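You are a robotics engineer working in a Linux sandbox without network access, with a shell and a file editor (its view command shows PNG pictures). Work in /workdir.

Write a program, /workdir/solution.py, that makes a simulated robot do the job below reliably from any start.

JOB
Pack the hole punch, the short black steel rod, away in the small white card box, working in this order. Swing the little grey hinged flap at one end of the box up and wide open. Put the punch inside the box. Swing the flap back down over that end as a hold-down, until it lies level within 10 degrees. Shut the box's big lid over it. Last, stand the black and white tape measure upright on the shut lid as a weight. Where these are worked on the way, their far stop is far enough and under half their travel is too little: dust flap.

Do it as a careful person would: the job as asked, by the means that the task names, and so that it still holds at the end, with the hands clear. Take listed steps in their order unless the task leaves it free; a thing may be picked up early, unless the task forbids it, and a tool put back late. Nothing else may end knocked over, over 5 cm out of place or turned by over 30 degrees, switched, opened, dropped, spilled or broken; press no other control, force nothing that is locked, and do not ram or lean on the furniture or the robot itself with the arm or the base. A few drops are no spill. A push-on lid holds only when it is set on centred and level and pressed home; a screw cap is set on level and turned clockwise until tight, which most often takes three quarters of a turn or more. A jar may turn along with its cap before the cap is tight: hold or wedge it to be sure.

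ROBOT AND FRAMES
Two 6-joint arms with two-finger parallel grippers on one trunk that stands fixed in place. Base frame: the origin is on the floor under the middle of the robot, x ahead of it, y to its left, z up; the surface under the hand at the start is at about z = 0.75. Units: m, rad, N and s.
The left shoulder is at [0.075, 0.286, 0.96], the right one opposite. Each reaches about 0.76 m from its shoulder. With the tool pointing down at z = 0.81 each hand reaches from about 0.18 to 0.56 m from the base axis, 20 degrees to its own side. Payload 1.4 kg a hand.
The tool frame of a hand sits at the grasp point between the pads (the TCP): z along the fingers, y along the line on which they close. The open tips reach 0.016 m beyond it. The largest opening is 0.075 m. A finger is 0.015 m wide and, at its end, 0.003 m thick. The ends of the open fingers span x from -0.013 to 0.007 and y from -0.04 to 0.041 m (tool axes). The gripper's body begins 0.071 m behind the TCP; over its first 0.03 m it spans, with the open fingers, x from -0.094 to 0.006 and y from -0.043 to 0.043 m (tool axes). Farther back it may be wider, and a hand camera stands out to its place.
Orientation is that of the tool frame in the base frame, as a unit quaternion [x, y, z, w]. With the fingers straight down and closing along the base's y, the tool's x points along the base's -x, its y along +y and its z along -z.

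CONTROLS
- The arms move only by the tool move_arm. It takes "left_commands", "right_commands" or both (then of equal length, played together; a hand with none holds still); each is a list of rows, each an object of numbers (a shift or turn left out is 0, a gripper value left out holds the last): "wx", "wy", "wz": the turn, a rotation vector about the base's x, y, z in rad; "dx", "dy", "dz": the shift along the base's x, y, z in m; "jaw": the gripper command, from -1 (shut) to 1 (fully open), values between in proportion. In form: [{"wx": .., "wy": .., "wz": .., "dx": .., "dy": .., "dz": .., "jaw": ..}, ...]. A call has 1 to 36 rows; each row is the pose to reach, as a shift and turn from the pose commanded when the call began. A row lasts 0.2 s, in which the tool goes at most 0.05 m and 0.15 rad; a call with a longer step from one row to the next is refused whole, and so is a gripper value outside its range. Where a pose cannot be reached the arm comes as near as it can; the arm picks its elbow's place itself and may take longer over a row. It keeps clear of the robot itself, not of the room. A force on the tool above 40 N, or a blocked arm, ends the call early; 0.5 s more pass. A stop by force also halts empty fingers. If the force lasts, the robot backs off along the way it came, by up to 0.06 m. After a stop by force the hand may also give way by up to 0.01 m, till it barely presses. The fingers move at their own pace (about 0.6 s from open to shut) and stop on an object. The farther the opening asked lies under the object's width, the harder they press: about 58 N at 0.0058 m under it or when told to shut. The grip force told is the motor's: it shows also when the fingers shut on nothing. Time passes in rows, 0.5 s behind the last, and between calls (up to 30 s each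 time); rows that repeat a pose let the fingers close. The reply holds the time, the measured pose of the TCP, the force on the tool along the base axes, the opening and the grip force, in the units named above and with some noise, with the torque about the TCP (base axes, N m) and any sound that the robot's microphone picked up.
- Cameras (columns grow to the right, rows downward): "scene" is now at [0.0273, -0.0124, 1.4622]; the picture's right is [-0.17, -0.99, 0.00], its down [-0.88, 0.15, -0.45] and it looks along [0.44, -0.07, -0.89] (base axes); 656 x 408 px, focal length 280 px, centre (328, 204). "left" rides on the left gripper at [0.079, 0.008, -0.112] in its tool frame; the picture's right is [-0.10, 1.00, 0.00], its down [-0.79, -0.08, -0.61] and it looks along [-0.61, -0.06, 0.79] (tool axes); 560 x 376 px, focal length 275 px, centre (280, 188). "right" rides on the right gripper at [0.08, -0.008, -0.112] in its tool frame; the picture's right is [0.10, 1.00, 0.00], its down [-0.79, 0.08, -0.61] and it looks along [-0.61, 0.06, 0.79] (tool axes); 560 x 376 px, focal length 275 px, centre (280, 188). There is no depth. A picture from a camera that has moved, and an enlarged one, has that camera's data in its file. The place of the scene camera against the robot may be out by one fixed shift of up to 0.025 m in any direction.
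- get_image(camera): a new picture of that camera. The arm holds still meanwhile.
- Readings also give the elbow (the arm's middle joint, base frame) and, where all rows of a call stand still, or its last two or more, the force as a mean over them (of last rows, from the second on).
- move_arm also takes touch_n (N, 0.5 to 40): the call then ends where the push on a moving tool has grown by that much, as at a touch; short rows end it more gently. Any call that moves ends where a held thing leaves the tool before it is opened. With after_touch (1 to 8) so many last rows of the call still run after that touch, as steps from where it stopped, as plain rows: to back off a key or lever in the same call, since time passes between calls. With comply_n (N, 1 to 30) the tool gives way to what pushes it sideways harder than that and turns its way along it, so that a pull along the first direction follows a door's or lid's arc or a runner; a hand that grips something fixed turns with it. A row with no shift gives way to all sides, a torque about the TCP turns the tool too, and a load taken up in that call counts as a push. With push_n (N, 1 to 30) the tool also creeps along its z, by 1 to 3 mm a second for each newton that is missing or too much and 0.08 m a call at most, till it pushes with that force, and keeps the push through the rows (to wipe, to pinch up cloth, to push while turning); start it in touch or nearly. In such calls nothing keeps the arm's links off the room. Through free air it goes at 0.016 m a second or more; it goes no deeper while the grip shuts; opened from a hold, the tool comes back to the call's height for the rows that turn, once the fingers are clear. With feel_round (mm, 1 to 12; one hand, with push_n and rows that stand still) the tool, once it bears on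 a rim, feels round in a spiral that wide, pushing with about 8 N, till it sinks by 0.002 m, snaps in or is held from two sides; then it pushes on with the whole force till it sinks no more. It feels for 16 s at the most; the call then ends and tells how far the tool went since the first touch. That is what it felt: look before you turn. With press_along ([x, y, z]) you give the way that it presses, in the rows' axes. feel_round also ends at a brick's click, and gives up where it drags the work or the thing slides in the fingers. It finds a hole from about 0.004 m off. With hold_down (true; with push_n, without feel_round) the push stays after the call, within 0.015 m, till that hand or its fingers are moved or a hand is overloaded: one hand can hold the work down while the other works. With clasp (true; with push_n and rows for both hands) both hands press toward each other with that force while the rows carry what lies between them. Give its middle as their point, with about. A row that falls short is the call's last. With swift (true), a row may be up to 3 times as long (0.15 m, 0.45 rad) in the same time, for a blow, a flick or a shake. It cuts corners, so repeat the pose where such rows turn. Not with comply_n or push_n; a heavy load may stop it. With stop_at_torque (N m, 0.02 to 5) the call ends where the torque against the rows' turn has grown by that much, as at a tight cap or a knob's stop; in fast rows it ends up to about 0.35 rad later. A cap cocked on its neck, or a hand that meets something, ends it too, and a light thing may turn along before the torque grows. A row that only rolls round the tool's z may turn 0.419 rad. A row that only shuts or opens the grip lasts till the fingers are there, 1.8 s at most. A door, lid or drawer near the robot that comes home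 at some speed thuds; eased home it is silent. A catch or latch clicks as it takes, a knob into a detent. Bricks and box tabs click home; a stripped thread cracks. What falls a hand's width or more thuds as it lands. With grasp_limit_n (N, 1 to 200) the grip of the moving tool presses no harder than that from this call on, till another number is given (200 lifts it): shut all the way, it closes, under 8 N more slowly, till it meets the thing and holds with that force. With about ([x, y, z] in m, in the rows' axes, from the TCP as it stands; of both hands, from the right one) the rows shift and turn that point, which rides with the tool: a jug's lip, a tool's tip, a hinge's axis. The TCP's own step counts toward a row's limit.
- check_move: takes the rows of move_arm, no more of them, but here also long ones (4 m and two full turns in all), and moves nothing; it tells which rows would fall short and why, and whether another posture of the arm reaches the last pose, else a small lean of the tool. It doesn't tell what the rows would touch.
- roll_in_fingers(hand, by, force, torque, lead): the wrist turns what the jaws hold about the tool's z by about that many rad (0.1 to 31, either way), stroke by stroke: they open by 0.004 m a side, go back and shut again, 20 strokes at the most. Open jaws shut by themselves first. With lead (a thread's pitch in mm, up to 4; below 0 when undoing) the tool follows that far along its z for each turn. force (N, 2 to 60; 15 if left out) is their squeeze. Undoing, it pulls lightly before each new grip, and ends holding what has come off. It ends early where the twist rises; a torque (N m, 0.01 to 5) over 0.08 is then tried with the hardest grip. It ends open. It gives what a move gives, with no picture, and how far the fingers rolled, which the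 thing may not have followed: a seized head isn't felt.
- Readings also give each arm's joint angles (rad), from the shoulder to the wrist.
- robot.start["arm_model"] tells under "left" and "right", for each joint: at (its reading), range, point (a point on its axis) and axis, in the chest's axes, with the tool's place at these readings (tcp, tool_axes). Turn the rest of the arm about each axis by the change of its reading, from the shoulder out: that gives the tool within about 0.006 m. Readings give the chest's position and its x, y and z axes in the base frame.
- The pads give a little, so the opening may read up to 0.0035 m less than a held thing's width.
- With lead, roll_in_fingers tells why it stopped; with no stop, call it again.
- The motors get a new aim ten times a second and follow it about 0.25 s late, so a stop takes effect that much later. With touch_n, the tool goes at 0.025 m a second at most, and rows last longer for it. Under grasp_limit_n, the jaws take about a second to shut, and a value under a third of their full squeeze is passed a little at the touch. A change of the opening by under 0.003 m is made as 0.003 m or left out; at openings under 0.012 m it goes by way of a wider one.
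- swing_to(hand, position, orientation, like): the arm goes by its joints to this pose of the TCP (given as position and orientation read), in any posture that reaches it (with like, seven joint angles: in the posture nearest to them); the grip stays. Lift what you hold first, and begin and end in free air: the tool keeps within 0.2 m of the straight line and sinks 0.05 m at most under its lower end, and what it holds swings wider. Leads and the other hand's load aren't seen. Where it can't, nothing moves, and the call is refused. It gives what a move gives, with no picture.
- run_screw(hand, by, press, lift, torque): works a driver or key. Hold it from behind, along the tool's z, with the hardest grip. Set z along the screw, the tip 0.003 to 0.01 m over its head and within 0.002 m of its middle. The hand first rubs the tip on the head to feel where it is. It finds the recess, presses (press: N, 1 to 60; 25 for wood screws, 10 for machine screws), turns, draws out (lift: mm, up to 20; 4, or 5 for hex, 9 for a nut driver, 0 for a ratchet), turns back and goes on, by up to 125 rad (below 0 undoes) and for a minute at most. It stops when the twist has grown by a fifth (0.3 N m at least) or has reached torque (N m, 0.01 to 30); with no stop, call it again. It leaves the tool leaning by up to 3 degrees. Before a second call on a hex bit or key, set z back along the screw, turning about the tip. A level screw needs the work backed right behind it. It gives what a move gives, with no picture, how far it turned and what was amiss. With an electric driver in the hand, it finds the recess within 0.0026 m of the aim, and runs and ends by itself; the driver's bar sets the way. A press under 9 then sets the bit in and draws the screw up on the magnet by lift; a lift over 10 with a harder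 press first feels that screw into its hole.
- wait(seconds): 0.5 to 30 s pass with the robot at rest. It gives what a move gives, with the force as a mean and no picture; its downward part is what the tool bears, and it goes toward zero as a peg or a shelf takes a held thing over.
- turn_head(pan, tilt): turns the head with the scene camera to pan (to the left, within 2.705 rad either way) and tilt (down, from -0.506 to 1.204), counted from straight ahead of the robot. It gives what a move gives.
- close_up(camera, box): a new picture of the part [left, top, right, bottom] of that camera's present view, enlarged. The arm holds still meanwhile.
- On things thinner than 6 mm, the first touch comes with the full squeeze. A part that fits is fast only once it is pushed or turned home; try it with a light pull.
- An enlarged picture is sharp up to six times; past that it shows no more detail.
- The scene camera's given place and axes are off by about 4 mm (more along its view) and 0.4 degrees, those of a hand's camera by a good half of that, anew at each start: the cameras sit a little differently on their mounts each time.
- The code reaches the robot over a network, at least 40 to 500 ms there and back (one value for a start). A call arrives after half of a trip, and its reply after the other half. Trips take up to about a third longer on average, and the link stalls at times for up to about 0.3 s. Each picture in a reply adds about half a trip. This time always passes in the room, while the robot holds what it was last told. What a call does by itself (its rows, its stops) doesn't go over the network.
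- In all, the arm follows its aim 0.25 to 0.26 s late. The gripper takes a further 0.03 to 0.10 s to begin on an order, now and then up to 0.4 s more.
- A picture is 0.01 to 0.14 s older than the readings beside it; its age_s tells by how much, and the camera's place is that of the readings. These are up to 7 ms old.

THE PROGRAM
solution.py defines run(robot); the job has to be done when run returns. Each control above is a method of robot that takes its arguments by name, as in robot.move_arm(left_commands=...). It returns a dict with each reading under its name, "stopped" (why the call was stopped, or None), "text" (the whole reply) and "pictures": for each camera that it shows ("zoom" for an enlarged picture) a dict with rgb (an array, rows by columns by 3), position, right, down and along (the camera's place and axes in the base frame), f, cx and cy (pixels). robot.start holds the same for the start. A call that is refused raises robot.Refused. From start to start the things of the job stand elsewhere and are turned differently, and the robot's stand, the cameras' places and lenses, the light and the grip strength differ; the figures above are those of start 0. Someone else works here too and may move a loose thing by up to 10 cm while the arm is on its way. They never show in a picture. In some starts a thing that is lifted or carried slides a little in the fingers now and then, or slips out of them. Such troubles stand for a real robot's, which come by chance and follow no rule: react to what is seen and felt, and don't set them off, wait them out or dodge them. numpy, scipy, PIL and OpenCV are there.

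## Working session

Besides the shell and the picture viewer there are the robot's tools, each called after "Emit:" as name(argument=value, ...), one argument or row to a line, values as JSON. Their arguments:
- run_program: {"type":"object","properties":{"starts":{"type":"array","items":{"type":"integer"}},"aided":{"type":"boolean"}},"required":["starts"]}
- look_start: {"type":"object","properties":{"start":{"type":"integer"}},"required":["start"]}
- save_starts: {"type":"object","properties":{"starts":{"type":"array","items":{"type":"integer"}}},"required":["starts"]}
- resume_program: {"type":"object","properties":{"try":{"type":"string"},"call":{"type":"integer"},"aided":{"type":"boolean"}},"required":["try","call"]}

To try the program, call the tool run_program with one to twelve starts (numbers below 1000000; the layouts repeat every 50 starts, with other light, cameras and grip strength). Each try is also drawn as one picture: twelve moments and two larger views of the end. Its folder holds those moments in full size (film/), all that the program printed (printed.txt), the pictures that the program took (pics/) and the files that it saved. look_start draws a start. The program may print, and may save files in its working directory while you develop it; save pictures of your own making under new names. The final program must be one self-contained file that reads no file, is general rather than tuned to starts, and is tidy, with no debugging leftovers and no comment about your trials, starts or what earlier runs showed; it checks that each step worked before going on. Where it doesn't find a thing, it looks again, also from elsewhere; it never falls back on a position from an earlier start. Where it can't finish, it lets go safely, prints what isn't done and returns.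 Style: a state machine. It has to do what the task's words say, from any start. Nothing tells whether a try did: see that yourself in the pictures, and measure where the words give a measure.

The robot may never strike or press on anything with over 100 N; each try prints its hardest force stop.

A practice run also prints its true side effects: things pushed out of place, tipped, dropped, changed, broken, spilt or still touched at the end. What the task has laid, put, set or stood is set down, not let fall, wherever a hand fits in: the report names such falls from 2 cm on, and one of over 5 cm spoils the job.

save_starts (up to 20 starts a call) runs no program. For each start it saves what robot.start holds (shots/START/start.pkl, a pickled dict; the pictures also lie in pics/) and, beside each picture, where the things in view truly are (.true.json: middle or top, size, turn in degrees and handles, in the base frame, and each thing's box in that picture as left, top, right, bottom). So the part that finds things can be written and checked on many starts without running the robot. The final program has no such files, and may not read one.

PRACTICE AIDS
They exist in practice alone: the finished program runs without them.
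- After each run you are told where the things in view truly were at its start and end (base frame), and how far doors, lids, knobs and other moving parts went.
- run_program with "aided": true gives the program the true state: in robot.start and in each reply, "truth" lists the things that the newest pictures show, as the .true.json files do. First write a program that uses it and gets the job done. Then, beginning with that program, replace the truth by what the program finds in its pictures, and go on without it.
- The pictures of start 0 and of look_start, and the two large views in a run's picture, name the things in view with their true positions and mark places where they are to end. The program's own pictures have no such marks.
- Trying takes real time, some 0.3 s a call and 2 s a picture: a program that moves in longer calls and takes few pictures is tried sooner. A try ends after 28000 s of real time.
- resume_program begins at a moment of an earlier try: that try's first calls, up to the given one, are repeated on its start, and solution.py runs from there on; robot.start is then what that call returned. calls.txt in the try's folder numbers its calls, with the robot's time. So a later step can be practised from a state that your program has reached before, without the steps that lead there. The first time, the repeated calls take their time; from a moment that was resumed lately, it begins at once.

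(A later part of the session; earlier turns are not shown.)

View /workdir/dev/m1.png

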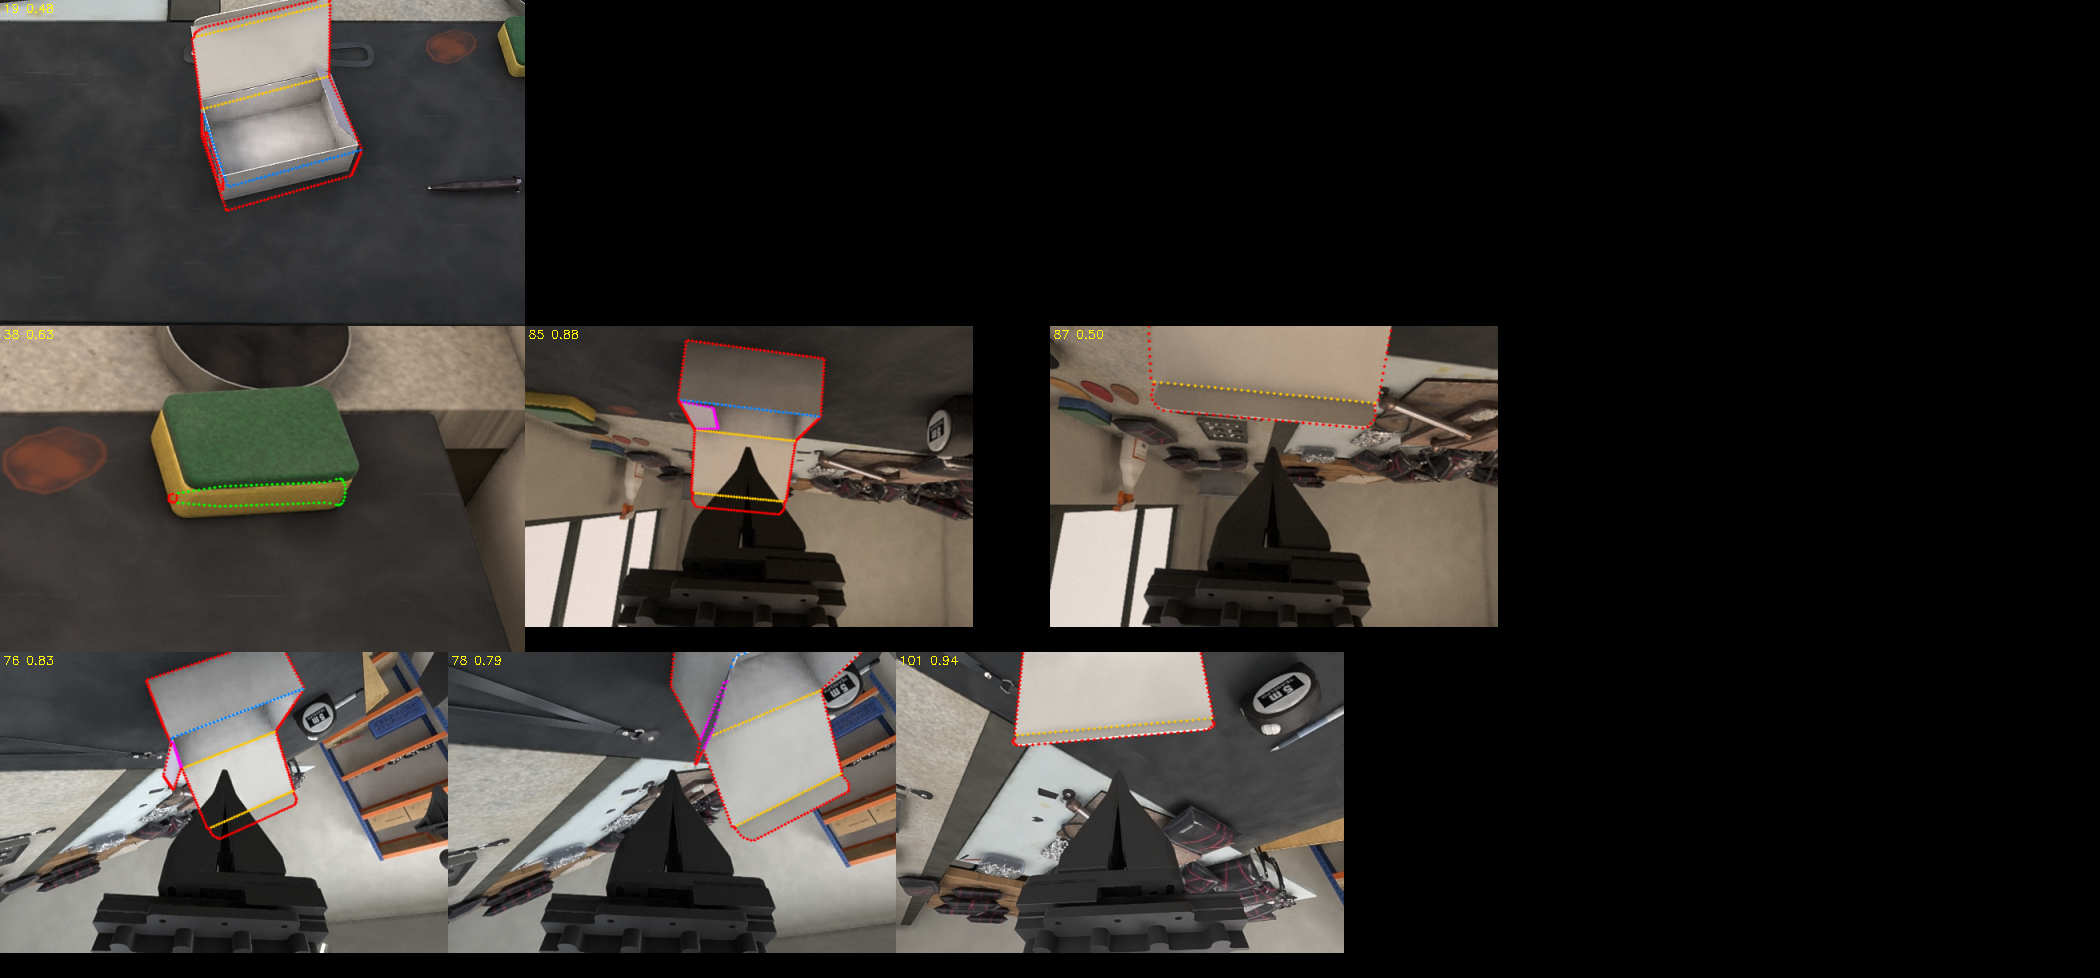

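```bash
cd /workdir && wc src/*.py && cat src/a_geom.py src/b_models.py src/c_vision.py
```

```text
   85   292  2437 src/a_geom.py
  192  1121  9160 src/b_models.py
  228  1512 12471 src/c_vision.py
  125   747  6225 src/d_arm.py
  221   997  9729 src/e_motion.py
  129   754  6770 src/f_scene.py
  111   898  6051 src/g_ways.py
  201   685  7904 src/h_job.py
 1292  7006 60747 total
"""Pack the hole punch into the card box and weigh its lid down with the tape measure.

A state machine (class Job) works through the steps.  Things are found by fitting
polygon models to edges in the pictures: the head camera tells where they are and
whether a step has worked, and a hand's camera tells where they truly lie against
that hand's fingers just before it touches them.  Units are metres and radians,
except where a name or a comment says degrees.
"""
from collections import Counter, namedtuple
from enum import Enum, auto
from functools import lru_cache
from itertools import product

import cv2
import numpy as np
from scipy.spatial import cKDTree
from scipy.spatial.transform import Rotation

TABLE_Z = 0.75
X, Y, Z = np.eye(3)


# ------------------------------------------------------------------ geometry

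def unit(v):
    return v / np.maximum(np.linalg.norm(v, axis=-1, keepdims=True), 1e-12)


def from_rotvec(v):
    return Rotation.from_rotvec(v).as_matrix()


def to_rotvec(matrix):
    return Rotation.from_matrix(matrix).as_rotvec()


def turn(axis, degrees):
    return from_rotvec(np.radians(degrees) * axis)


def wrap(degrees, period=360.0):
    return (degrees + period / 2) % period - period / 2


class Pose:
    """A rigid placement: rotation matrix R and position p."""

    def __init__(self, R, p):
        self.R, self.p = np.array(R, float), np.array(p, float)

    def __call__(self, points):
        return np.asarray(points) @ self.R.T + self.p

    def __matmul__(self, other):
        return Pose(self.R @ other.R, self(other.p))

    def inverse(self):
        return Pose(self.R.T, -self.p @ self.R)

    def shifted(self, shift):
        return Pose(self.R, self.p + shift)

    def towards(self, other, part):
        return Pose(from_rotvec(part * to_rotvec(other.R @ self.R.T)) @ self.R,
                    self.p + part * (other.p - self.p))

    def apart(self, other):
        """Distance and angle to another pose."""
        return np.linalg.norm(other.p - self.p), np.linalg.norm(to_rotvec(other.R @ self.R.T))

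    @property
    def yaw(self):
        """Heading of the x axis in degrees."""
        return np.degrees(np.arctan2(self.R[1, 0], self.R[0, 0]))

    @property
    def tilt(self):
        """Lean of the z axis in degrees."""
        return np.degrees(np.arccos(np.clip(self.R[2, 2], -1, 1)))


def upright(yaw, position):
    return Pose(turn(Z, yaw), position)


# ------------------------------------------------------------------ models of the things

# Surface tones, and the kind of picture edge that lies between two of them
# (the first of a pair is the brighter or the warmer one).
GROUND, PRINT, CASE, STEEL, OUTSIDE, INSIDE, FLAP, WHITE, LIP = range(9)
BRIGHT, WARM, FAINT, RIDGE, SEAM = range(5)
EDGE_KINDS = {**dict.fromkeys(product((OUTSIDE, INSIDE, FLAP, WHITE, LIP), (GROUND, PRINT, CASE, STEEL)), BRIGHT),
              **dict.fromkeys(product((CASE, STEEL), (GROUND,)), WARM),
              **dict.fromkeys(product((OUTSIDE, INSIDE, WHITE, LIP), (FLAP,)), FAINT),
              **dict.fromkeys(product((WHITE, LIP), (OUTSIDE, INSIDE)), SEAM),
              (WHITE, LIP): SEAM, (OUTSIDE, INSIDE): RIDGE}


class Contour:
    """Points on a model's visible edges, with the edges' directions and kinds."""

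    def __init__(self, points, tangents, kinds, tones):
        self.points, self.tangents, self.kinds, self.tones = points, tangents, kinds, tones

    def __getitem__(self, chosen):
        return Contour(self.points[chosen], self.tangents[chosen], self.kinds[chosen], self.tones[chosen])

    def __len__(self):
        return len(self.kinds)

    def beside(self, *tones):
        return self[np.isin(self.tones, tones).any(axis=1)]


class Model:
    """Convex flat faces, each given as (corners, tone) or (corners, front tone, back tone)."""

    def __init__(self, faces, spacing, backdrop=GROUND):
        polygons = [np.array(face[0], float) for face in faces]
        self.tones = np.array([(face[1], face[-1]) for face in faces])
        self.backdrop = backdrop
        self.normals = np.array([unit(np.cross(p[1] - p[0], p[2] - p[1])) for p in polygons])
        self.offsets = np.array([n @ p[0] for n, p in zip(self.normals, polygons)])
        sizes = [len(p) for p in polygons]
        self.first_side = np.cumsum([0] + sizes[:-1])
        self.face_of_side = np.repeat(np.arange(len(faces)), sizes)
        self.corners = np.vstack(polygons)
        ends = np.vstack([np.roll(p, -1, axis=0) for p in polygons])
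        self.inward = np.cross(self.normals[self.face_of_side], ends - self.corners)
        self.inward_offsets = np.sum(self.inward * self.corners, axis=1)
        self.centre = (self.corners.min(axis=0) + self.corners.max(axis=0)) / 2
        self.radius = np.linalg.norm(self.corners - self.centre, axis=1).max()
        _, single = np.unique(np.round(self.corners + ends, 5), axis=0, return_index=True)
        points, tangents = [], []
        for a, b in zip(self.corners[single], ends[single]):
            count = max(1, round(np.linalg.norm(b - a) / spacing))
            points.extend(a + (b - a) * (k + 0.5) / count for k in range(count))
            tangents.extend([unit(b - a)] * count)
        self.points, self.tangents = np.array(points), np.array(tangents)
        self.remembered = {}

    def tones_seen(self, eye, targets):
        """The tone that the eye sees in the direction of each target."""
        rays = targets - eye
        facing = rays @ self.normals.T
        depth = (self.offsets - self.normals @ eye) / np.where(np.abs(facing) < 1e-9, 1e-9, facing)
        inset = depth[:, self.face_of_side] * (rays @ self.inward.T) + (self.inward @ eye - self.inward_offsets)
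        hit = np.logical_and.reduceat(inset >= 0, self.first_side, axis=1) & (depth > 0)
        nearest = np.where(hit, depth, np.inf).argmin(axis=1)
        back = (facing[np.arange(len(rays)), nearest] > 0).astype(int)
        return np.where(hit.any(axis=1), self.tones[nearest, back], self.backdrop)

    def contour(self, eye):
        """The edges seen from eye (model frame), less those of slivers, directed by their brighter side."""
        across = 0.0003 * unit(np.cross(self.points - eye, self.tangents))
        left, right = self.tones_seen(eye, self.points + across), self.tones_seen(eye, self.points - across)
        kinds, signs = np.full(len(left), -1), np.ones(len(left))
        for (high, low), kind in EDGE_KINDS.items():
            reverse = (left == low) & (right == high)
            kinds[((left == high) & (right == low)) | reverse] = kind
            signs[reverse] = -1
        edges = np.flatnonzero(kinds >= 0)
        for side, tones in ((4, left), (-4, right)):
            edges = edges[self.tones_seen(eye, self.points[edges] + side * across[edges]) == tones[edges]]
        return Contour(self.points, self.tangents * signs[:, None], kinds, np.c_[left, right])[edges]

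    def rough_contour(self, eye):
        """A thinned contour of the strong edges, shared between nearby viewpoints."""
        way = eye - self.centre
        key = (*np.round(unit(way) * 9).astype(int), round(2 * np.log(np.linalg.norm(way))))
        if key not in self.remembered:
            contour = self.contour(eye)
            contour = contour[contour.kinds <= WARM]
            self.remembered[key] = contour[::max(1, len(contour) // 70)]
        return self.remembered[key]


# The box's frame: origin under its middle, x towards the flap's end, y towards the lid's hinge.
HALF_LENGTH, HALF_WIDTH, RIM = 0.070, 0.045, 0.062
FLOOR = 0.003
FLAP_LENGTH, LID_LENGTH = 0.032, 0.0903
LIP_LENGTH, LIP_BEND = 0.020, 35.5
# The tape measure's frame: origin under its middle, y across its flat sides.
TAPE_HEIGHT, TAPE_THICKNESS = 0.067, 0.032
# The punch's frame: origin in its middle, x towards its point.
PUNCH_LENGTH, PUNCH_RADIUS = 0.095, 0.0055


def flap_frame(degrees):
    """At the flap's hinge; the flap lies along -x."""
    return Pose(turn(Y, degrees), (HALF_LENGTH, 0, RIM))


def lid_frame(degrees):
    """At the lid's hinge; the lid lies along -y."""
    return Pose(turn(X, -degrees), (0, HALF_WIDTH, RIM))


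def lip_frame(degrees):
    """At the fold along the lid's free edge; the lip lies along -y."""
    return lid_frame(degrees) @ Pose(turn(X, LIP_BEND), (0, -LID_LENGTH, 0))


def box_faces(flap, lid):
    """The box with its flap and lid at these angles (degrees); None leaves the part out."""
    a, b = HALF_LENGTH, HALF_WIDTH
    foot = np.array([(a, b, 0), (-a, b, 0), (-a, -b, 0), (a, -b, 0)])
    faces = [(foot, INSIDE)]
    for p, q in zip(foot, np.roll(foot, -1, axis=0)):
        faces.append(([p, q, q + RIM * Z, p + RIM * Z], OUTSIDE, INSIDE))
    faces.append(([(-a - 0.0002, y, z) for y, z in
                   ((-0.031, 0.014), (0.031, 0.014), (0.031, 0.046), (-0.031, 0.046))], PRINT))
    if flap is not None:
        outline = [(0, -0.041, 0), (0, 0.041, 0), (-FLAP_LENGTH, 0.0375, 0), (-FLAP_LENGTH, -0.029, 0)]
        faces.append((flap_frame(flap)(outline), FLAP))
    if lid is not None:
        outline = [(a, 0, 0), (-a, 0, 0), (-a, -LID_LENGTH, 0), (a, -LID_LENGTH, 0)]
        faces.append((lid_frame(lid)(outline), WHITE))
        half = [(0.068, 0, 0), (0.067, -0.6 * LIP_LENGTH, 0), (0.060, -LIP_LENGTH, 0)]
        faces.append((lip_frame(lid)(half + [(-x, y, z) for x, y, z in half[::-1]]), LIP))
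    return faces


@lru_cache(maxsize=None)
def box_model(flap, lid):
    return Model(box_faces(flap, lid), 0.004)


def moved(faces, pose):
    return [(pose(corners), *tones) for corners, *tones in faces]


def band(ring, other, tone):
    """The faces that join two rings of corners."""
    return [([ring[k - 1], ring[k], other[k], other[k - 1]], tone) for k in range(len(ring))]


def tape_faces():
    def at(shape, y):
        return [(x, y, z) for x, z in shape]

    def oblong(half_width, low, high):
        return [(-half_width, low), (half_width, low), (half_width, high), (-half_width, high)]

    radius, hub, half, proud = 0.034, 0.0318, 0.0156, 0.0188
    outline = [(radius * np.cos(t), hub + radius * np.sin(t)) for t in np.linspace(0, np.pi, 11)]
    outline += [(-0.034, 0), (0.036, 0)]
    disc = [(0.0268 * np.cos(t) - 0.0014, 0.0336 + 0.0268 * np.sin(t)) for t in np.arange(18) * np.pi / 9]
    faces = band(at(outline, half), at(outline, -half), CASE)
    for side in (1, -1):
        faces += [(at(outline, side * half), CASE), (at(disc, side * proud), WHITE)]
        faces += band(at(disc, side * half), at(disc, side * proud), WHITE)
    clip, label = at(oblong(0.011, 0.013, 0.057), proud + 0.0005), at(oblong(0.019, 0.023, 0.044), -proud - 0.0002)
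    seat = Pose(turn(Y, 39), hub * Z)
    button = np.array([(0.010 * np.cos(t), 0.009 * np.sin(t), 0) for t in (np.arange(8) + 0.5) * np.pi / 4])
    top = seat(button + 0.0375 * Z)
    return faces + [(clip, PRINT), (label, PRINT), (top, WHITE)] + band(top, seat(button + 0.032 * Z), WHITE)


def punch_faces():
    def ring(x, radius):
        return [(x, radius * np.cos(t), radius * np.sin(t)) for t in np.arange(10) * np.pi / 5]

    end = PUNCH_LENGTH / 2
    rings = [ring(-end, 0.0075), ring(0.007 - end, PUNCH_RADIUS), ring(0.018, PUNCH_RADIUS),
             ring(end - 0.003, 0.0025), ring(end, 0.002)]
    faces = [(rings[0], STEEL), (rings[-1], WHITE)]
    for near, far, tone in zip(rings, rings[1:], (STEEL, STEEL, STEEL, WHITE)):
        faces += band(near, far, tone)
    return faces


TAPE = Model(tape_faces(), 0.004)
TAPE_ON_LID = Model(tape_faces(), 0.004, WHITE)
PUNCH = Model(punch_faces(), 0.003)


# ------------------------------------------------------------------ finding models in pictures

class View:
    """A picture with its camera: log brightness, warmth of colour, and which pixels count."""

    def __init__(self, rgb, camera, f, centre, usable=None):
        self.rgb, self.camera, self.f, self.centre = rgb, camera, f, np.array(centre, float)
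        self.usable = np.ones(rgb.shape[:2], np.uint8) if usable is None else usable
        self.grey = rgb.astype(np.float32).mean(axis=2)
        logs = np.log(cv2.GaussianBlur(rgb.astype(np.float32), (0, 0), 0.9) + 15)
        self.warmth = logs[..., 0] - (logs[..., 1] + logs[..., 2]) / 2

    @classmethod
    def of(cls, picture):
        axes = np.column_stack([picture["right"], picture["down"], picture["along"]])
        camera = Pose(from_rotvec(to_rotvec(axes)), picture["position"])
        return cls(np.asarray(picture["rgb"]), camera, picture["f"], (picture["cx"] - 0.5, picture["cy"] - 0.5))

    def pixels(self, points):
        local = (points - self.camera.p) @ self.camera.R
        return self.centre + self.f * local[..., :2] / np.maximum(local[..., 2:], 0.005)

    def depth(self, point):
        return (point - self.camera.p) @ self.camera.R[:, 2]

    def eye(self, pose):
        return (self.camera.p - pose.p) @ pose.R

    def hide(self, points, margin=5):
        """Leave out the part of the picture that the hull of these points covers."""
        hull = cv2.convexHull(np.clip(self.pixels(points), -8000, 8000).astype(np.int32))
        cv2.fillConvexPoly(self.usable, hull, 0)
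        cv2.polylines(self.usable, [hull], True, 0, 2 * margin + 1)

    def counts(self, pixels):
        return sample(self.usable, pixels[None], cv2.BORDER_CONSTANT)[0] > 0

    def redrawn(self, axes, point, pixel_size, half_size):
        """What a camera with other axes would see from the same place, around a point."""
        local = (point - self.camera.p) @ axes
        f = local[2] / pixel_size
        half = np.ceil(np.broadcast_to(half_size, 2) / pixel_size).astype(int)
        centre = half - f * local[:2] / local[2]
        warp = lens(f, centre) @ axes.T @ self.camera.R @ np.linalg.inv(lens(self.f, self.centre))
        shrink = pixel_size * self.f / self.depth(point)
        rgb = cv2.GaussianBlur(self.rgb, (0, 0), 0.4 * shrink) if shrink > 1.2 else self.rgb
        size = tuple(int(n) for n in 2 * half)
        return View(cv2.warpPerspective(rgb.astype(np.float32), warp, size, borderMode=cv2.BORDER_REPLICATE),
                    Pose(axes, self.camera.p), f, centre, cv2.warpPerspective(self.usable, warp, size))

    def outline(self, contour, pose):
        """Pixels of a contour, and their normals towards the brighter side."""
        pixels = self.pixels(pose(contour.points))
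        along = unit(self.pixels(pose(contour.points + 1e-4 * contour.tangents)) - pixels)
        return pixels, np.c_[-along[:, 1], along[:, 0]]

    def edge_maps(self):
        """Per strong kind of edge and per direction, how near each pixel is to such an edge."""
        maps = np.zeros((2, 16, *self.grey.shape), np.float32)
        brightness = np.log(cv2.GaussianBlur(self.grey, (0, 0), 0.7) + 15)
        for kind, channel, typical in ((BRIGHT, brightness, 0.10), (WARM, self.warmth, 0.010)):
            gx, gy = (cv2.Sobel(channel, -1, *order, scale=1 / 8) for order in ((1, 0), (0, 1)))
            size = np.hypot(gx, gy) + 1e-9
            strength = size ** 2 / (size ** 2 + typical ** 2)
            for k, angle in enumerate(np.arange(16) * np.pi / 8):
                agreement = np.maximum((gx * float(np.cos(angle)) + gy * float(np.sin(angle))) / size, 0) ** 6
                spread = cv2.GaussianBlur(cv2.dilate(strength * agreement, np.ones((3, 3))), (0, 0), 0.8)
                maps[kind, k] = np.where(self.usable > 0, spread, 0.3)
            maps[kind] -= 0.8 * cv2.blur(maps[kind].mean(axis=0) * self.usable, (15, 15))
        return maps

    def edge_profiles(self, contour, pixels, normals, reach):
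        """Offsets along the normals, and how much it looks like each point's edge at each."""
        offsets = np.arange(-reach - 2, reach + 2.01, 0.5)
        grid = pixels[:, None] + offsets[:, None] * normals[:, None]
        aside = np.c_[normals[:, 1], -normals[:, 0]][:, None]
        grey, warmth = (np.mean([sample(channel, grid + k * aside) for k in (-1.2, 0, 1.2)], axis=0)
                        for channel in (self.grey, self.warmth))
        level = cv2.dilate(grey, np.ones((1, 21)))[:, 4:-4] + 15
        step = (grey[:, 6:-2] - grey[:, 2:-6]) / level
        lasting = np.minimum(step, (grey[:, 8:] - grey[:, :-8]) / level)
        tint = warmth[:, 7:-1] - warmth[:, 1:-7]
        ridge = (grey[:, 4:-4] - np.maximum(grey[:, 8:], grey[:, :-8])) / level
        groove = (np.minimum(grey[:, 8:], grey[:, :-8]) - grey[:, 4:-4]) / level
        seam = np.maximum.reduce([np.abs(step), ridge, groove]).clip(max=0.12)
        answers = np.array([lasting / 0.12, tint / 0.022, np.abs(step) / 0.06 + tint / 0.04, ridge / 0.04, seam / 0.05])
        return offsets[4:-4], np.maximum(answers[contour.kinds, np.arange(len(contour))], 0)

    def support(self, contour, pose, reach=1.5):
        """For each point of a contour that is in view, how well the picture bears it out (0 to 1)."""
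        if len(contour):
            pixels, normals = self.outline(contour, pose)
            seen = self.counts(pixels)
            if seen.any():
                best = self.edge_profiles(contour[seen], pixels[seen], normals[seen], reach)[1].max(axis=1)
                return best ** 2 / (best ** 2 + 0.5)
        return np.zeros(0)


def lens(f, centre):
    return np.array([[f, 0, centre[0]], [0, f, centre[1]], [0, 0, 1]])


def sample(channel, pixels, border=cv2.BORDER_REPLICATE):
    return cv2.remap(channel, pixels.astype(np.float32), None, cv2.INTER_LINEAR, borderMode=border)


class Fit:
    """A model's pose in a picture; score is the share of its edges found, evidence their surplus over the missing."""

    def __init__(self, view, model, pose):
        contour = model.contour(view.eye(pose))
        support = view.support(contour, pose)
        self.view, self.model, self.pose = view, model, pose
        self.seen = len(support) / max(len(contour), 1)
        self.evidence = (support - 0.5).sum()
        self.score = support.sum() / max(len(support), 0.4 * len(contour), 1)


def scan(view, guesses, reach, keep):
    """Slide each (model, pose) over the picture by up to reach pixels; give the best few."""
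    maps = view.edge_maps()
    windows = np.lib.stride_tricks.sliding_window_view(maps, (2 * reach + 1,) * 2, axis=(2, 3))
    found = []
    for model, pose in guesses:
        contour = model.rough_contour(view.eye(pose))
        pixels, normals = view.outline(contour, pose)
        corner = np.round(pixels).astype(int) - reach
        inside = ((corner >= 0) & (corner < windows.shape[3:1:-1])).all(axis=1)
        bins = np.round(np.arctan2(normals[:, 1], normals[:, 0]) * 8 / np.pi).astype(int) % 16
        total = windows[contour.kinds[inside], bins[inside], corner[inside, 1], corner[inside, 0]].sum(axis=0)
        row, column = np.unravel_index(total.argmax(), total.shape)
        shift = np.array([column - reach, row - reach, 0]) * view.depth(pose(model.centre)) / view.f
        found.append((total.max() / max(len(contour), 1), model, pose.shifted(view.camera.R @ shift)))
    best = []
    for _, model, pose in sorted(found, key=lambda entry: -entry[0]):
        if all(model is not other or np.any(np.array(pose.apart(place)) > (0.02, 0.4)) for other, place in best):
            best.append((model, pose))
            if len(best) == keep:
                break
    return best


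def refine(view, model, pose, slack, expected=None, reaches=(8, 6, 4, 3, 2, 2)):
    """Pull a model onto the picture's edges.

    slack gives how far the pose may stray from the expected one: three shifts
    and three turns (degrees) about the base's axes.
    """
    expected = expected or pose
    stiffness = np.diag(1 / np.r_[slack[:3], np.radians(slack[3:])] ** 2)
    for reach in reaches:
        contour = model.contour(view.eye(pose))
        if len(contour) < 12:
            break
        pixels, normals = view.outline(contour, pose)
        offsets, answers = view.edge_profiles(contour, pixels, normals, reach)
        answers *= sample(view.usable, pixels[:, None] + offsets[:, None] * normals[:, None], cv2.BORDER_CONSTANT)
        peak = (answers * np.exp(-0.5 * (offsets / reach) ** 2)).argmax(axis=1)
        near = answers ** 4 * (np.abs(offsets - offsets[peak, None]) <= 1.5)
        misses = near @ offsets / (near.sum(axis=1) + 1e-9)
        strength = answers[np.arange(len(peak)), peak] ** 2
        trust = strength / (strength + 1) * np.where(contour.kinds == WARM, 0.3, 0.6)
        points, pivot = pose(contour.points), pose(model.centre)
        nudges = [X, Y, Z] + [np.cross(axis, points - pivot) for axis in (X, Y, Z)]
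        slopes = np.column_stack([np.sum((view.pixels(points + 1e-5 * n) - pixels) * normals, axis=1) / 1e-5
                                  for n in nudges])
        stray = np.r_[pivot - expected(model.centre), to_rotvec(pose.R @ expected.R.T)]
        step = np.zeros(6)
        for width in (reach, reach / 2, reach / 3):
            weighted = slopes.T * trust / (1 + ((misses - slopes @ step) / width) ** 2) ** 2
            step = np.linalg.solve(weighted @ slopes + stiffness, weighted @ misses - stiffness @ stray)
        spin = from_rotvec(step[3:])
        pose = Pose(spin @ pose.R, pivot + step[:3] + spin @ (pose.p - pivot))
    return Fit(view, model, pose)


def distinct(fits, least=(0.005, 0.1)):
    """The fits, best first, without those within some distance and angle of a better one."""
    kept = []
    for fit in sorted(fits, key=lambda fit: -fit.evidence):
        if all(np.greater(fit.pose.apart(other.pose), least).any() for other in kept):
            kept.append(fit)
    return kept


LOOKING_DOWN = np.column_stack([-Y, -X, -Z])
ON_TABLE = (0.03, 0.03, 0.0005, 0.2, 0.2, 20)
STEADY = (0.01, 0.01, 0.006, 0.3, 0.3, 5)


def search_level(view, models, middle, half_size, yaws, pixel_size, keep):
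    """Likely places of a thing that stands level within half_size (x, y) of middle."""
    cell = 0.08
    spans = [cell * np.arange(-n, n + 1) for n in np.ceil(np.array(half_size) / cell - 0.5)]
    border = cell / 2 + max(model.radius for model in models) + 0.04
    plan = view.redrawn(LOOKING_DOWN, middle + models[0].centre[2] * Z, pixel_size,
                        np.array([spans[1][-1], spans[0][-1]]) + border)
    turns = [turn(Z, yaw) for yaw in yaws]
    guesses = [(model, Pose(R, middle + (dx, dy, 0))) for model, R, dx, dy in product(models, turns, *spans)]
    return scan(plan, guesses, int(cell / 2 / pixel_size) + 1, keep)


# How far a thing may be from where a hand expects it: across and along the view, in yaw and in tilt (degrees).
Doubt = namedtuple("Doubt", "reach depths yaws slack")
FIRST_SIGHT = Doubt(0.045, (-0.02, -0.01, 0, 0.01, 0.02), (-6, 0, 6), (0.03, 0.03, 0.02, 3, 3, 4))
SECOND_SIGHT = Doubt(0.02, (-0.006, 0, 0.006), (0,), (0.006, 0.006, 0.004, 0.5, 0.5, 0.7))


def search_near(view, model, expected, doubt):
    """Fit a thing that a hand's camera sees about where it is expected."""
    middle = expected(model.centre)
    along = unit(middle - view.camera.p)
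    right = unit(np.cross(view.camera.R[:, 1], along))
    pixel_size = model.radius / 45
    aimed = view.redrawn(np.column_stack([right, np.cross(along, right), along]), middle, pixel_size,
                         1.3 * model.radius + doubt.reach)
    guesses = [(model, Pose(turn(Z, yaw) @ expected.R, expected.p + depth * along))
               for yaw, depth in product(doubt.yaws, doubt.depths)]
    starts = [expected] + [pose for _, pose in scan(aimed, guesses, int(doubt.reach / pixel_size), 3)]
    reaches = (16, 12, 9, 6, 4, 3, 2, 2)
    best = distinct(refine(view, model, pose, doubt.slack, expected, reaches) for pose in starts)[0]
    for nudge in np.random.default_rng(0).normal(size=(24, 6)):
        spin, pivot = from_rotvec(0.01 * doubt.slack[3] * nudge[3:]), best.pose(model.centre)
        start = Pose(spin @ best.pose.R, pivot + spin @ (best.pose.p - pivot) + 0.004 * nudge[:3])
        best = distinct([best, refine(view, model, start, doubt.slack, expected, reaches)])[0]
    return best
```

```bash
cd /workdir && cat src/d_arm.py src/e_motion.py
```

```text
# ------------------------------------------------------------------ the arm and its gripper

WIDEST = 0.075
TIP = 0.016
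DOWN = np.diag([-1.0, 1.0, -1.0])
BENDS = slice(1, 4)


class Linkage:
    """Closed-form kinematics of one arm, in the angles heading, shoulder, elbow, pitch, sway and roll."""

    def __init__(self, model, chest):
        used = [0, 1, 3, 4, 5, 6]
        points, axes = np.array(model["point"])[used] + chest, np.array(model["axis"])[used]
        tool = Pose(from_rotvec(to_rotvec(np.transpose(model["tool_axes"]))), np.add(model["tcp"], chest))
        wrist = points[5] + axes[5] * ((points[4] - points[5]) @ axes[5])
        self.wrist_in_tool = tool.inverse()(wrist)
        self.base = np.r_[points[0, :2], points[1, 2]]
        self.offset = np.linalg.norm(points[1] - self.base)
        self.lengths = np.linalg.norm(np.diff([*points[1:4], wrist], axis=0), axis=1)
        angles = self.angles(tool)
        across = turn(Z, np.degrees(angles[0])) @ Y
        senses = np.sign(np.sum(axes * [Z, across, across, across, np.cross(across, tool.R[:, 2]), tool.R[:, 2]], 1))
        ends = np.array(model["range"])[used] - np.array(model["at"])[used, None]
        self.low, self.high = np.sort(angles[:, None] + senses[:, None] * ends, axis=1).T
        self.low[2] = max(self.low[2], 0.42)  # A nearly straight arm is far from where it is read.

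    def angles(self, pose):
        """The posture for a tool pose; beyond reach, the elbow comes out straight."""
        upper, fore, hand = self.lengths
        wrist = pose(self.wrist_in_tool) - self.base
        heading = np.arctan2(wrist[1], wrist[0])
        cos, sin = np.cos(heading), np.sin(heading)
        axes = np.array([[cos, sin, 0], [-sin, cos, 0], [0, 0, 1]]) @ pose.R
        dip = np.arctan2(axes[0, 2], axes[2, 2]) % (2 * np.pi)
        out = np.hypot(wrist[0], wrist[1]) - self.offset - hand * np.sin(dip)
        up = wrist[2] - hand * np.cos(dip)
        elbow = np.arccos(np.clip((out ** 2 + up ** 2 - upper ** 2 - fore ** 2) / (2 * upper * fore), -1, 1))
        shoulder = np.arctan2(out, up) - np.arctan2(fore * np.sin(elbow), upper + fore * np.cos(elbow))
        return np.array([heading, shoulder, elbow, dip - shoulder - elbow,
                         -np.arcsin(np.clip(axes[1, 2], -1, 1)), np.arctan2(axes[1, 0], axes[1, 1])])

    def pose(self, angles):
        heading, *bends, sway, roll = angles
        dips = np.cumsum(bends)
        plane = from_rotvec(heading * Z)
        wrist = self.base + plane @ (self.offset + self.lengths @ np.sin(dips), 0, self.lengths @ np.cos(dips))
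        R = plane @ Rotation.from_euler("YXZ", (dips[-1], sway, roll)).as_matrix()
        return Pose(R, wrist - R @ self.wrist_in_tool)

    def leeway(self, pose, joints=slice(None)):
        """How far the nearest joint is from its end at this pose; negative when out of reach."""
        angles = self.angles(pose)
        room = np.minimum(angles - self.low, self.high - angles)
        return (room * (1, 1, 0.5, 1, 1, 1) - (0, 0.03, 0, 0.03, 0.3, 0.05))[joints].min()


def pointing(heading, lean=0.0, sway=0.0):
    """Tool orientation: fingers down, camera behind, tipped ahead by lean and to the left by sway (degrees)."""
    return turn(Z, heading) @ turn(X, sway) @ turn(Y, -lean) @ DOWN


def fingertips(R, place, aside=0.0):
    """The tool pose that has the fingers' ends, or the point aside of them along the tool's y, at a place."""
    return Pose(R, place - R @ (0, aside, TIP))


def block(xs, ys, zs):
    return np.array(list(product(xs, ys, zs)), float)


def gripper_parts(gap):
    """Corners of convex pieces that enclose the gripper, in the tool frame."""
    parts = []
    sections = [(TIP, -0.008, 0.003), (-0.014, -0.036, 0.010), (-0.040, -0.064, 0.021),
                (-0.054, -0.094, 0.028), (-0.078, -0.094, 0.029)]
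    for side in (1, -1):
        slices = [block((0.007, back), (side * gap / 2, side * (gap / 2 + thick)), (z,)) for z, back, thick in sections]
        parts += [np.vstack(slices[:2]), np.vstack(slices[1:3]), np.vstack(slices[2:])]
    return parts + [block((-0.094, 0.006), (-0.047, 0.047), (-0.068, -0.101)),
                    block((-0.080, -0.008), (-0.036, 0.036), (-0.101, -0.200)),
                    block((-0.020, 0.080), (-0.014, 0.014), (-0.115, -0.130)),
                    block((0.068, 0.104), (-0.022, 0.022), (-0.104, -0.140))]


class Bulk:
    """The room that a gripper takes up, along with the corners of what it holds (tool frame)."""

    WAYS = np.unique(np.round(unit(np.vstack([[way for way in product(range(-2, 3), repeat=3) if any(way)],
                                              block((0,), (1, -1), (0.23, 0.42))])), 6), axis=0).astype(np.float32)

    def __init__(self, gap, *load):
        parts = gripper_parts(gap) + list(load)
        self.corners = np.vstack(parts)
        self.extents = np.array([(part @ self.WAYS.T).max(axis=0) for part in parts], np.float32)

    def underside(self, tool):
        return tool(self.corners)[:, 2].min()

    def clearance(self, tool, points, enough):
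        """Distance to the nearest of some points, up to enough."""
        local = ((points - tool.p) @ tool.R).astype(np.float32)
        near = (local > self.corners.min(axis=0) - enough) & (local < self.corners.max(axis=0) + enough)
        along = self.WAYS @ local[near.all(axis=1)].T
        return min(float((along - extent[:, None]).max(axis=0).min(initial=enough)) for extent in self.extents)


def surface_points(faces, spacing=0.006):
    """Points along the edges of faces, and sparser ones across them."""
    points = []
    for corners, *_ in faces:
        corners = np.array(corners, float)
        middle = corners.mean(axis=0)
        for scale, step in ((1, spacing), (0.7, 3 * spacing), (0.35, 3 * spacing)):
            ring = middle + scale * (corners - middle)
            for a, b in zip(ring, np.roll(ring, -1, axis=0)):
                points.append(np.linspace(a, b, int(np.linalg.norm(b - a) / step) + 1, endpoint=False))
    return np.vstack(points)


@lru_cache(maxsize=None)
def box_points(flap, lid):
    return surface_points([face for face in box_faces(flap, lid) if face[1] not in (INSIDE, PRINT)])


# ------------------------------------------------------------------ moving and looking

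TRAVEL, CARRY, CAREFUL, CREEP = 0.18, 0.12, 0.07, 0.03
SAFE_Z = TABLE_Z + 0.19


class Setback(Exception):
    """A step did not go as planned."""


class Link:
    """The robot, with its newest readings."""

    def __init__(self, robot):
        self.robot, self.readings = robot, robot.start

    def call(self, control, **arguments):
        try:
            reply = getattr(self.robot, control)(**arguments)
        except self.robot.Refused as refusal:
            raise Setback(f"{control} was refused: {refusal}") from refusal
        if "left_position" in reply:
            self.readings = reply
        return reply


class Arm:
    """One arm.  Poses are true ones: the readings' error, as last seen, is taken out."""

    def __init__(self, link, side, rest):
        self.link, self.side, self.rest = link, side, rest
        start = link.robot.start
        self.linkage = Linkage(start["arm_model"][side], start["chest position"])
        self.command = self.reading
        self.skew, self.shift, self.trim = np.zeros((3, 3))
        self.load = None

    @property
    def holding(self):
        return self.load is not None and self.gap > 0.004

    @property
    def reading(self):
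        readings = self.link.readings
        return Pose(Rotation.from_quat(readings[f"{self.side}_orientation"]).as_matrix(),
                    readings[f"{self.side}_position"])

    @property
    def gap(self):
        return self.link.readings[f"{self.side}_finger_gap"]

    @property
    def pose(self):
        return self.corrected(self.reading)

    @property
    def aim(self):
        return self.corrected(self.command.shifted(-self.trim))

    def plane(self, pose):
        """The axes of the arm's own upright plane, in which its skew stays about the same."""
        return from_rotvec(self.linkage.angles(pose)[0] * Z)

    def corrected(self, pose):
        return Pose(from_rotvec(self.plane(pose) @ self.skew) @ pose.R, pose.p + self.shift)

    def as_command(self, pose):
        return Pose(from_rotvec(-self.plane(pose) @ self.skew) @ pose.R, pose.p - self.shift + self.trim)

    def learn(self, true_pose):
        """Take note of where the tool truly is."""
        self.shift = true_pose.p - self.reading.p
        self.skew = to_rotvec(true_pose.R @ self.reading.R.T) @ self.plane(self.reading)

    def send(self, commands, gap=None, **options):
        """Play commanded poses, one to a row.  Gives the reason if the arm stopped early."""
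        for first in range(0, len(commands), 24):
            batch, rows = commands[first:first + 24], []
            for pose in batch:
                change = np.r_[pose.p - self.command.p, to_rotvec(pose.R @ self.command.R.T)]
                rows.append(dict(zip(("dx", "dy", "dz", "wx", "wy", "wz"), change.tolist())))
                if gap is not None:
                    rows[-1]["jaw"] = float(np.clip(2 * gap / WIDEST - 1, -1, 1))
            reply = self.link.call("move_arm", **{f"{self.side}_commands": rows}, **options)
            reason = reply["stopped"] or next((key for key in reply if "out of reach" in key), None)
            self.command = self.reading if reason else batch[-1]
            if reason:
                self.trim = np.zeros(3)
                return reason
        return None

    def steps(self, path, speed):
        """Rows that pass along a path of true poses at an even speed."""
        poses = [self.command] + [self.within_reach(self.as_command(pose), margin=-0.02) for pose in path]
        lengths = [max(np.divide(a.apart(b), (0.2 * speed, min(0.12, speed)))) + 1e-6 for a, b in zip(poses, poses[1:])]
        marks = np.r_[0, np.cumsum(lengths)]
        places = np.interp(np.linspace(0, marks[-1], int(marks[-1]) + 2)[1:-1], marks, np.arange(len(poses)))
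        return [poses[int(k)].towards(poses[int(k) + 1], k % 1) for k in places] + [poses[-1]]

    def follow(self, path, speed=CAREFUL, gap=None):
        reason = self.send(self.steps(path, speed), gap)
        if reason:
            raise Setback(f"the {self.side} arm stopped: {reason}")

    def settle(self, target, within=0.003):
        """Work off the lag of the soft joints, in free air."""
        for _ in range(3):
            lag = target.p - self.pose.p
            if np.linalg.norm(lag) < within:
                break
            self.trim = np.clip(self.trim + 0.7 * lag, -0.025, 0.025)
            self.follow([target])

    def set_gap(self, gap):
        self.send([self.command] * 4, gap)

    def lower(self, target):
        """Go down step by step to where something should be met, till the soft arm lags; then ease off."""
        least = np.inf
        for height in np.arange(0.012, -0.03, -0.004):
            self.follow([target.shifted(height * Z)], CREEP)
            lag = self.reading.p[2] - self.command.p[2]
            least = min(least, lag)
            print('  lower', round(1000 * height), round(1000 * (self.pose.p[2] - target.p[2]), 1), round(1000 * lag, 1), self.link.readings[f"{self.side}_force"][2])
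            if lag > least + 0.009:
                break
        self.trim[2] = 0
        self.follow([Pose(target.R, (*target.p[:2], self.pose.p[2]))])

    def within_reach(self, pose, pivot=None, margin=0.1):
        """The pose, tipped outwards about a point (else its TCP) as far as the wrist needs."""
        pivot = pose.p if pivot is None else pivot
        across, options = self.plane(pose) @ Y, []
        for lean in range(0, 62, 2):
            tip = turn(across, -lean)
            options.append(Pose(tip @ pose.R, pivot + tip @ (pose.p - pivot)))
            if self.linkage.leeway(options[-1], BENDS) > margin:
                break
        return max(options, key=lambda option: self.linkage.leeway(option, BENDS))

    def travel(self, goal, gap=None, obstacles=None):
        """Go to a pose: high above everything on the table, or low and over the given points."""
        bulk = Bulk(self.gap, self.load) if self.holding else Bulk(WIDEST)

        def is_clear(pose):
            if obstacles is None:
                return bulk.underside(pose) > SAFE_Z
            return bulk.underside(pose) > TABLE_Z + 0.02 and bulk.clearance(pose, obstacles, 0.03) > 0.022

        def column(pose):
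            poses = [pose]
            while not is_clear(poses[-1]):
                poses.append(self.within_reach(pose.shifted(0.01 * len(poses) * Z)))
            return poses

        up, down = column(self.aim), column(goal)[::-1]
        postures = np.linspace(self.linkage.angles(up[-1]), self.linkage.angles(down[0]), 24)
        across = [column(self.linkage.pose(angles))[-1] for angles in postures[1:-1]]
        self.follow(up + across + down, CARRY if self.holding else TRAVEL, gap)

    def park(self):
        if self.aim.apart(self.rest)[0] > 0.06:
            self.travel(self.rest)
        self.skew, self.shift, self.trim = np.zeros((3, 3))

    def look(self):
        """A picture from the hand's camera, with the gripper and its load left out."""
        view = View.of(self.link.call("get_image", camera=self.side)["pictures"][self.side])
        view.camera = self.pose @ self.reading.inverse() @ view.camera
        for part in gripper_parts(self.gap)[:7] + [self.load] * self.holding:
            view.hide(self.pose(part))
        return view

    def align(self, model, pose, doubt):
        """See a thing whose pose is known, learn from it where the tool truly is, and give the correction."""
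        fit = search_near(self.look(), model, pose, doubt)
        print('  align', self.side, (1000 * (fit.pose.p - pose.p)).round(1), np.degrees(to_rotvec(fit.pose.R @ pose.R.T)).round(1), round(fit.score, 2), round(fit.seen, 2), keep=(fit, pose, doubt))
        if fit.score < 0.55:
            raise Setback(f"the {self.side} hand does not see the thing where it was")
        before = self.pose
        self.learn(pose @ fit.pose.inverse() @ before)
        return before.apart(self.pose)[0]

    def close_in(self, model, pose, hover):
        """Come to a pose over a thing, looking and correcting until the hand sees that it is there."""
        self.align(model, pose, FIRST_SIGHT)
        self.follow([self.aim.towards(hover, part) for part in (0.25, 0.5, 0.75, 1)], CARRY)
        for _ in range(4):
            correction = self.align(model, pose, SECOND_SIGHT)
            self.follow([hover])
            if correction < 0.005:
                self.settle(hover)
                return
        raise Setback(f"the thing under the {self.side} hand is not seen in one place")


class Head:
    """The head camera, turned to the table."""

    def __init__(self, link):
        self.link, self.angles, self.overview, self.height_error = link, None, None, 0.0

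    def view_of(self, picture):
        view = View.of(picture)
        view.camera = view.camera.shifted(-self.height_error * Z)
        return view

    def look(self, pan, tilt):
        if (pan, tilt) != self.angles:
            self.link.call("turn_head", pan=pan, tilt=tilt)
            self.angles = pan, tilt
        self.overview = self.view_of(self.link.call("get_image", camera="scene")["pictures"]["scene"])
        return self.overview

    def close_up(self, point, radius):
        size = np.array(self.overview.grey.shape[::-1])
        half = np.clip(radius * self.overview.f / self.overview.depth(point), 16, size[1] / 2) * size / size[1]
        middle = np.clip(self.overview.pixels(point), half, size - half)
        box = [int(n) for n in np.r_[middle - half, middle + half]]
        return self.view_of(self.link.call("close_up", camera="scene", box=box)["pictures"]["zoom"])
```

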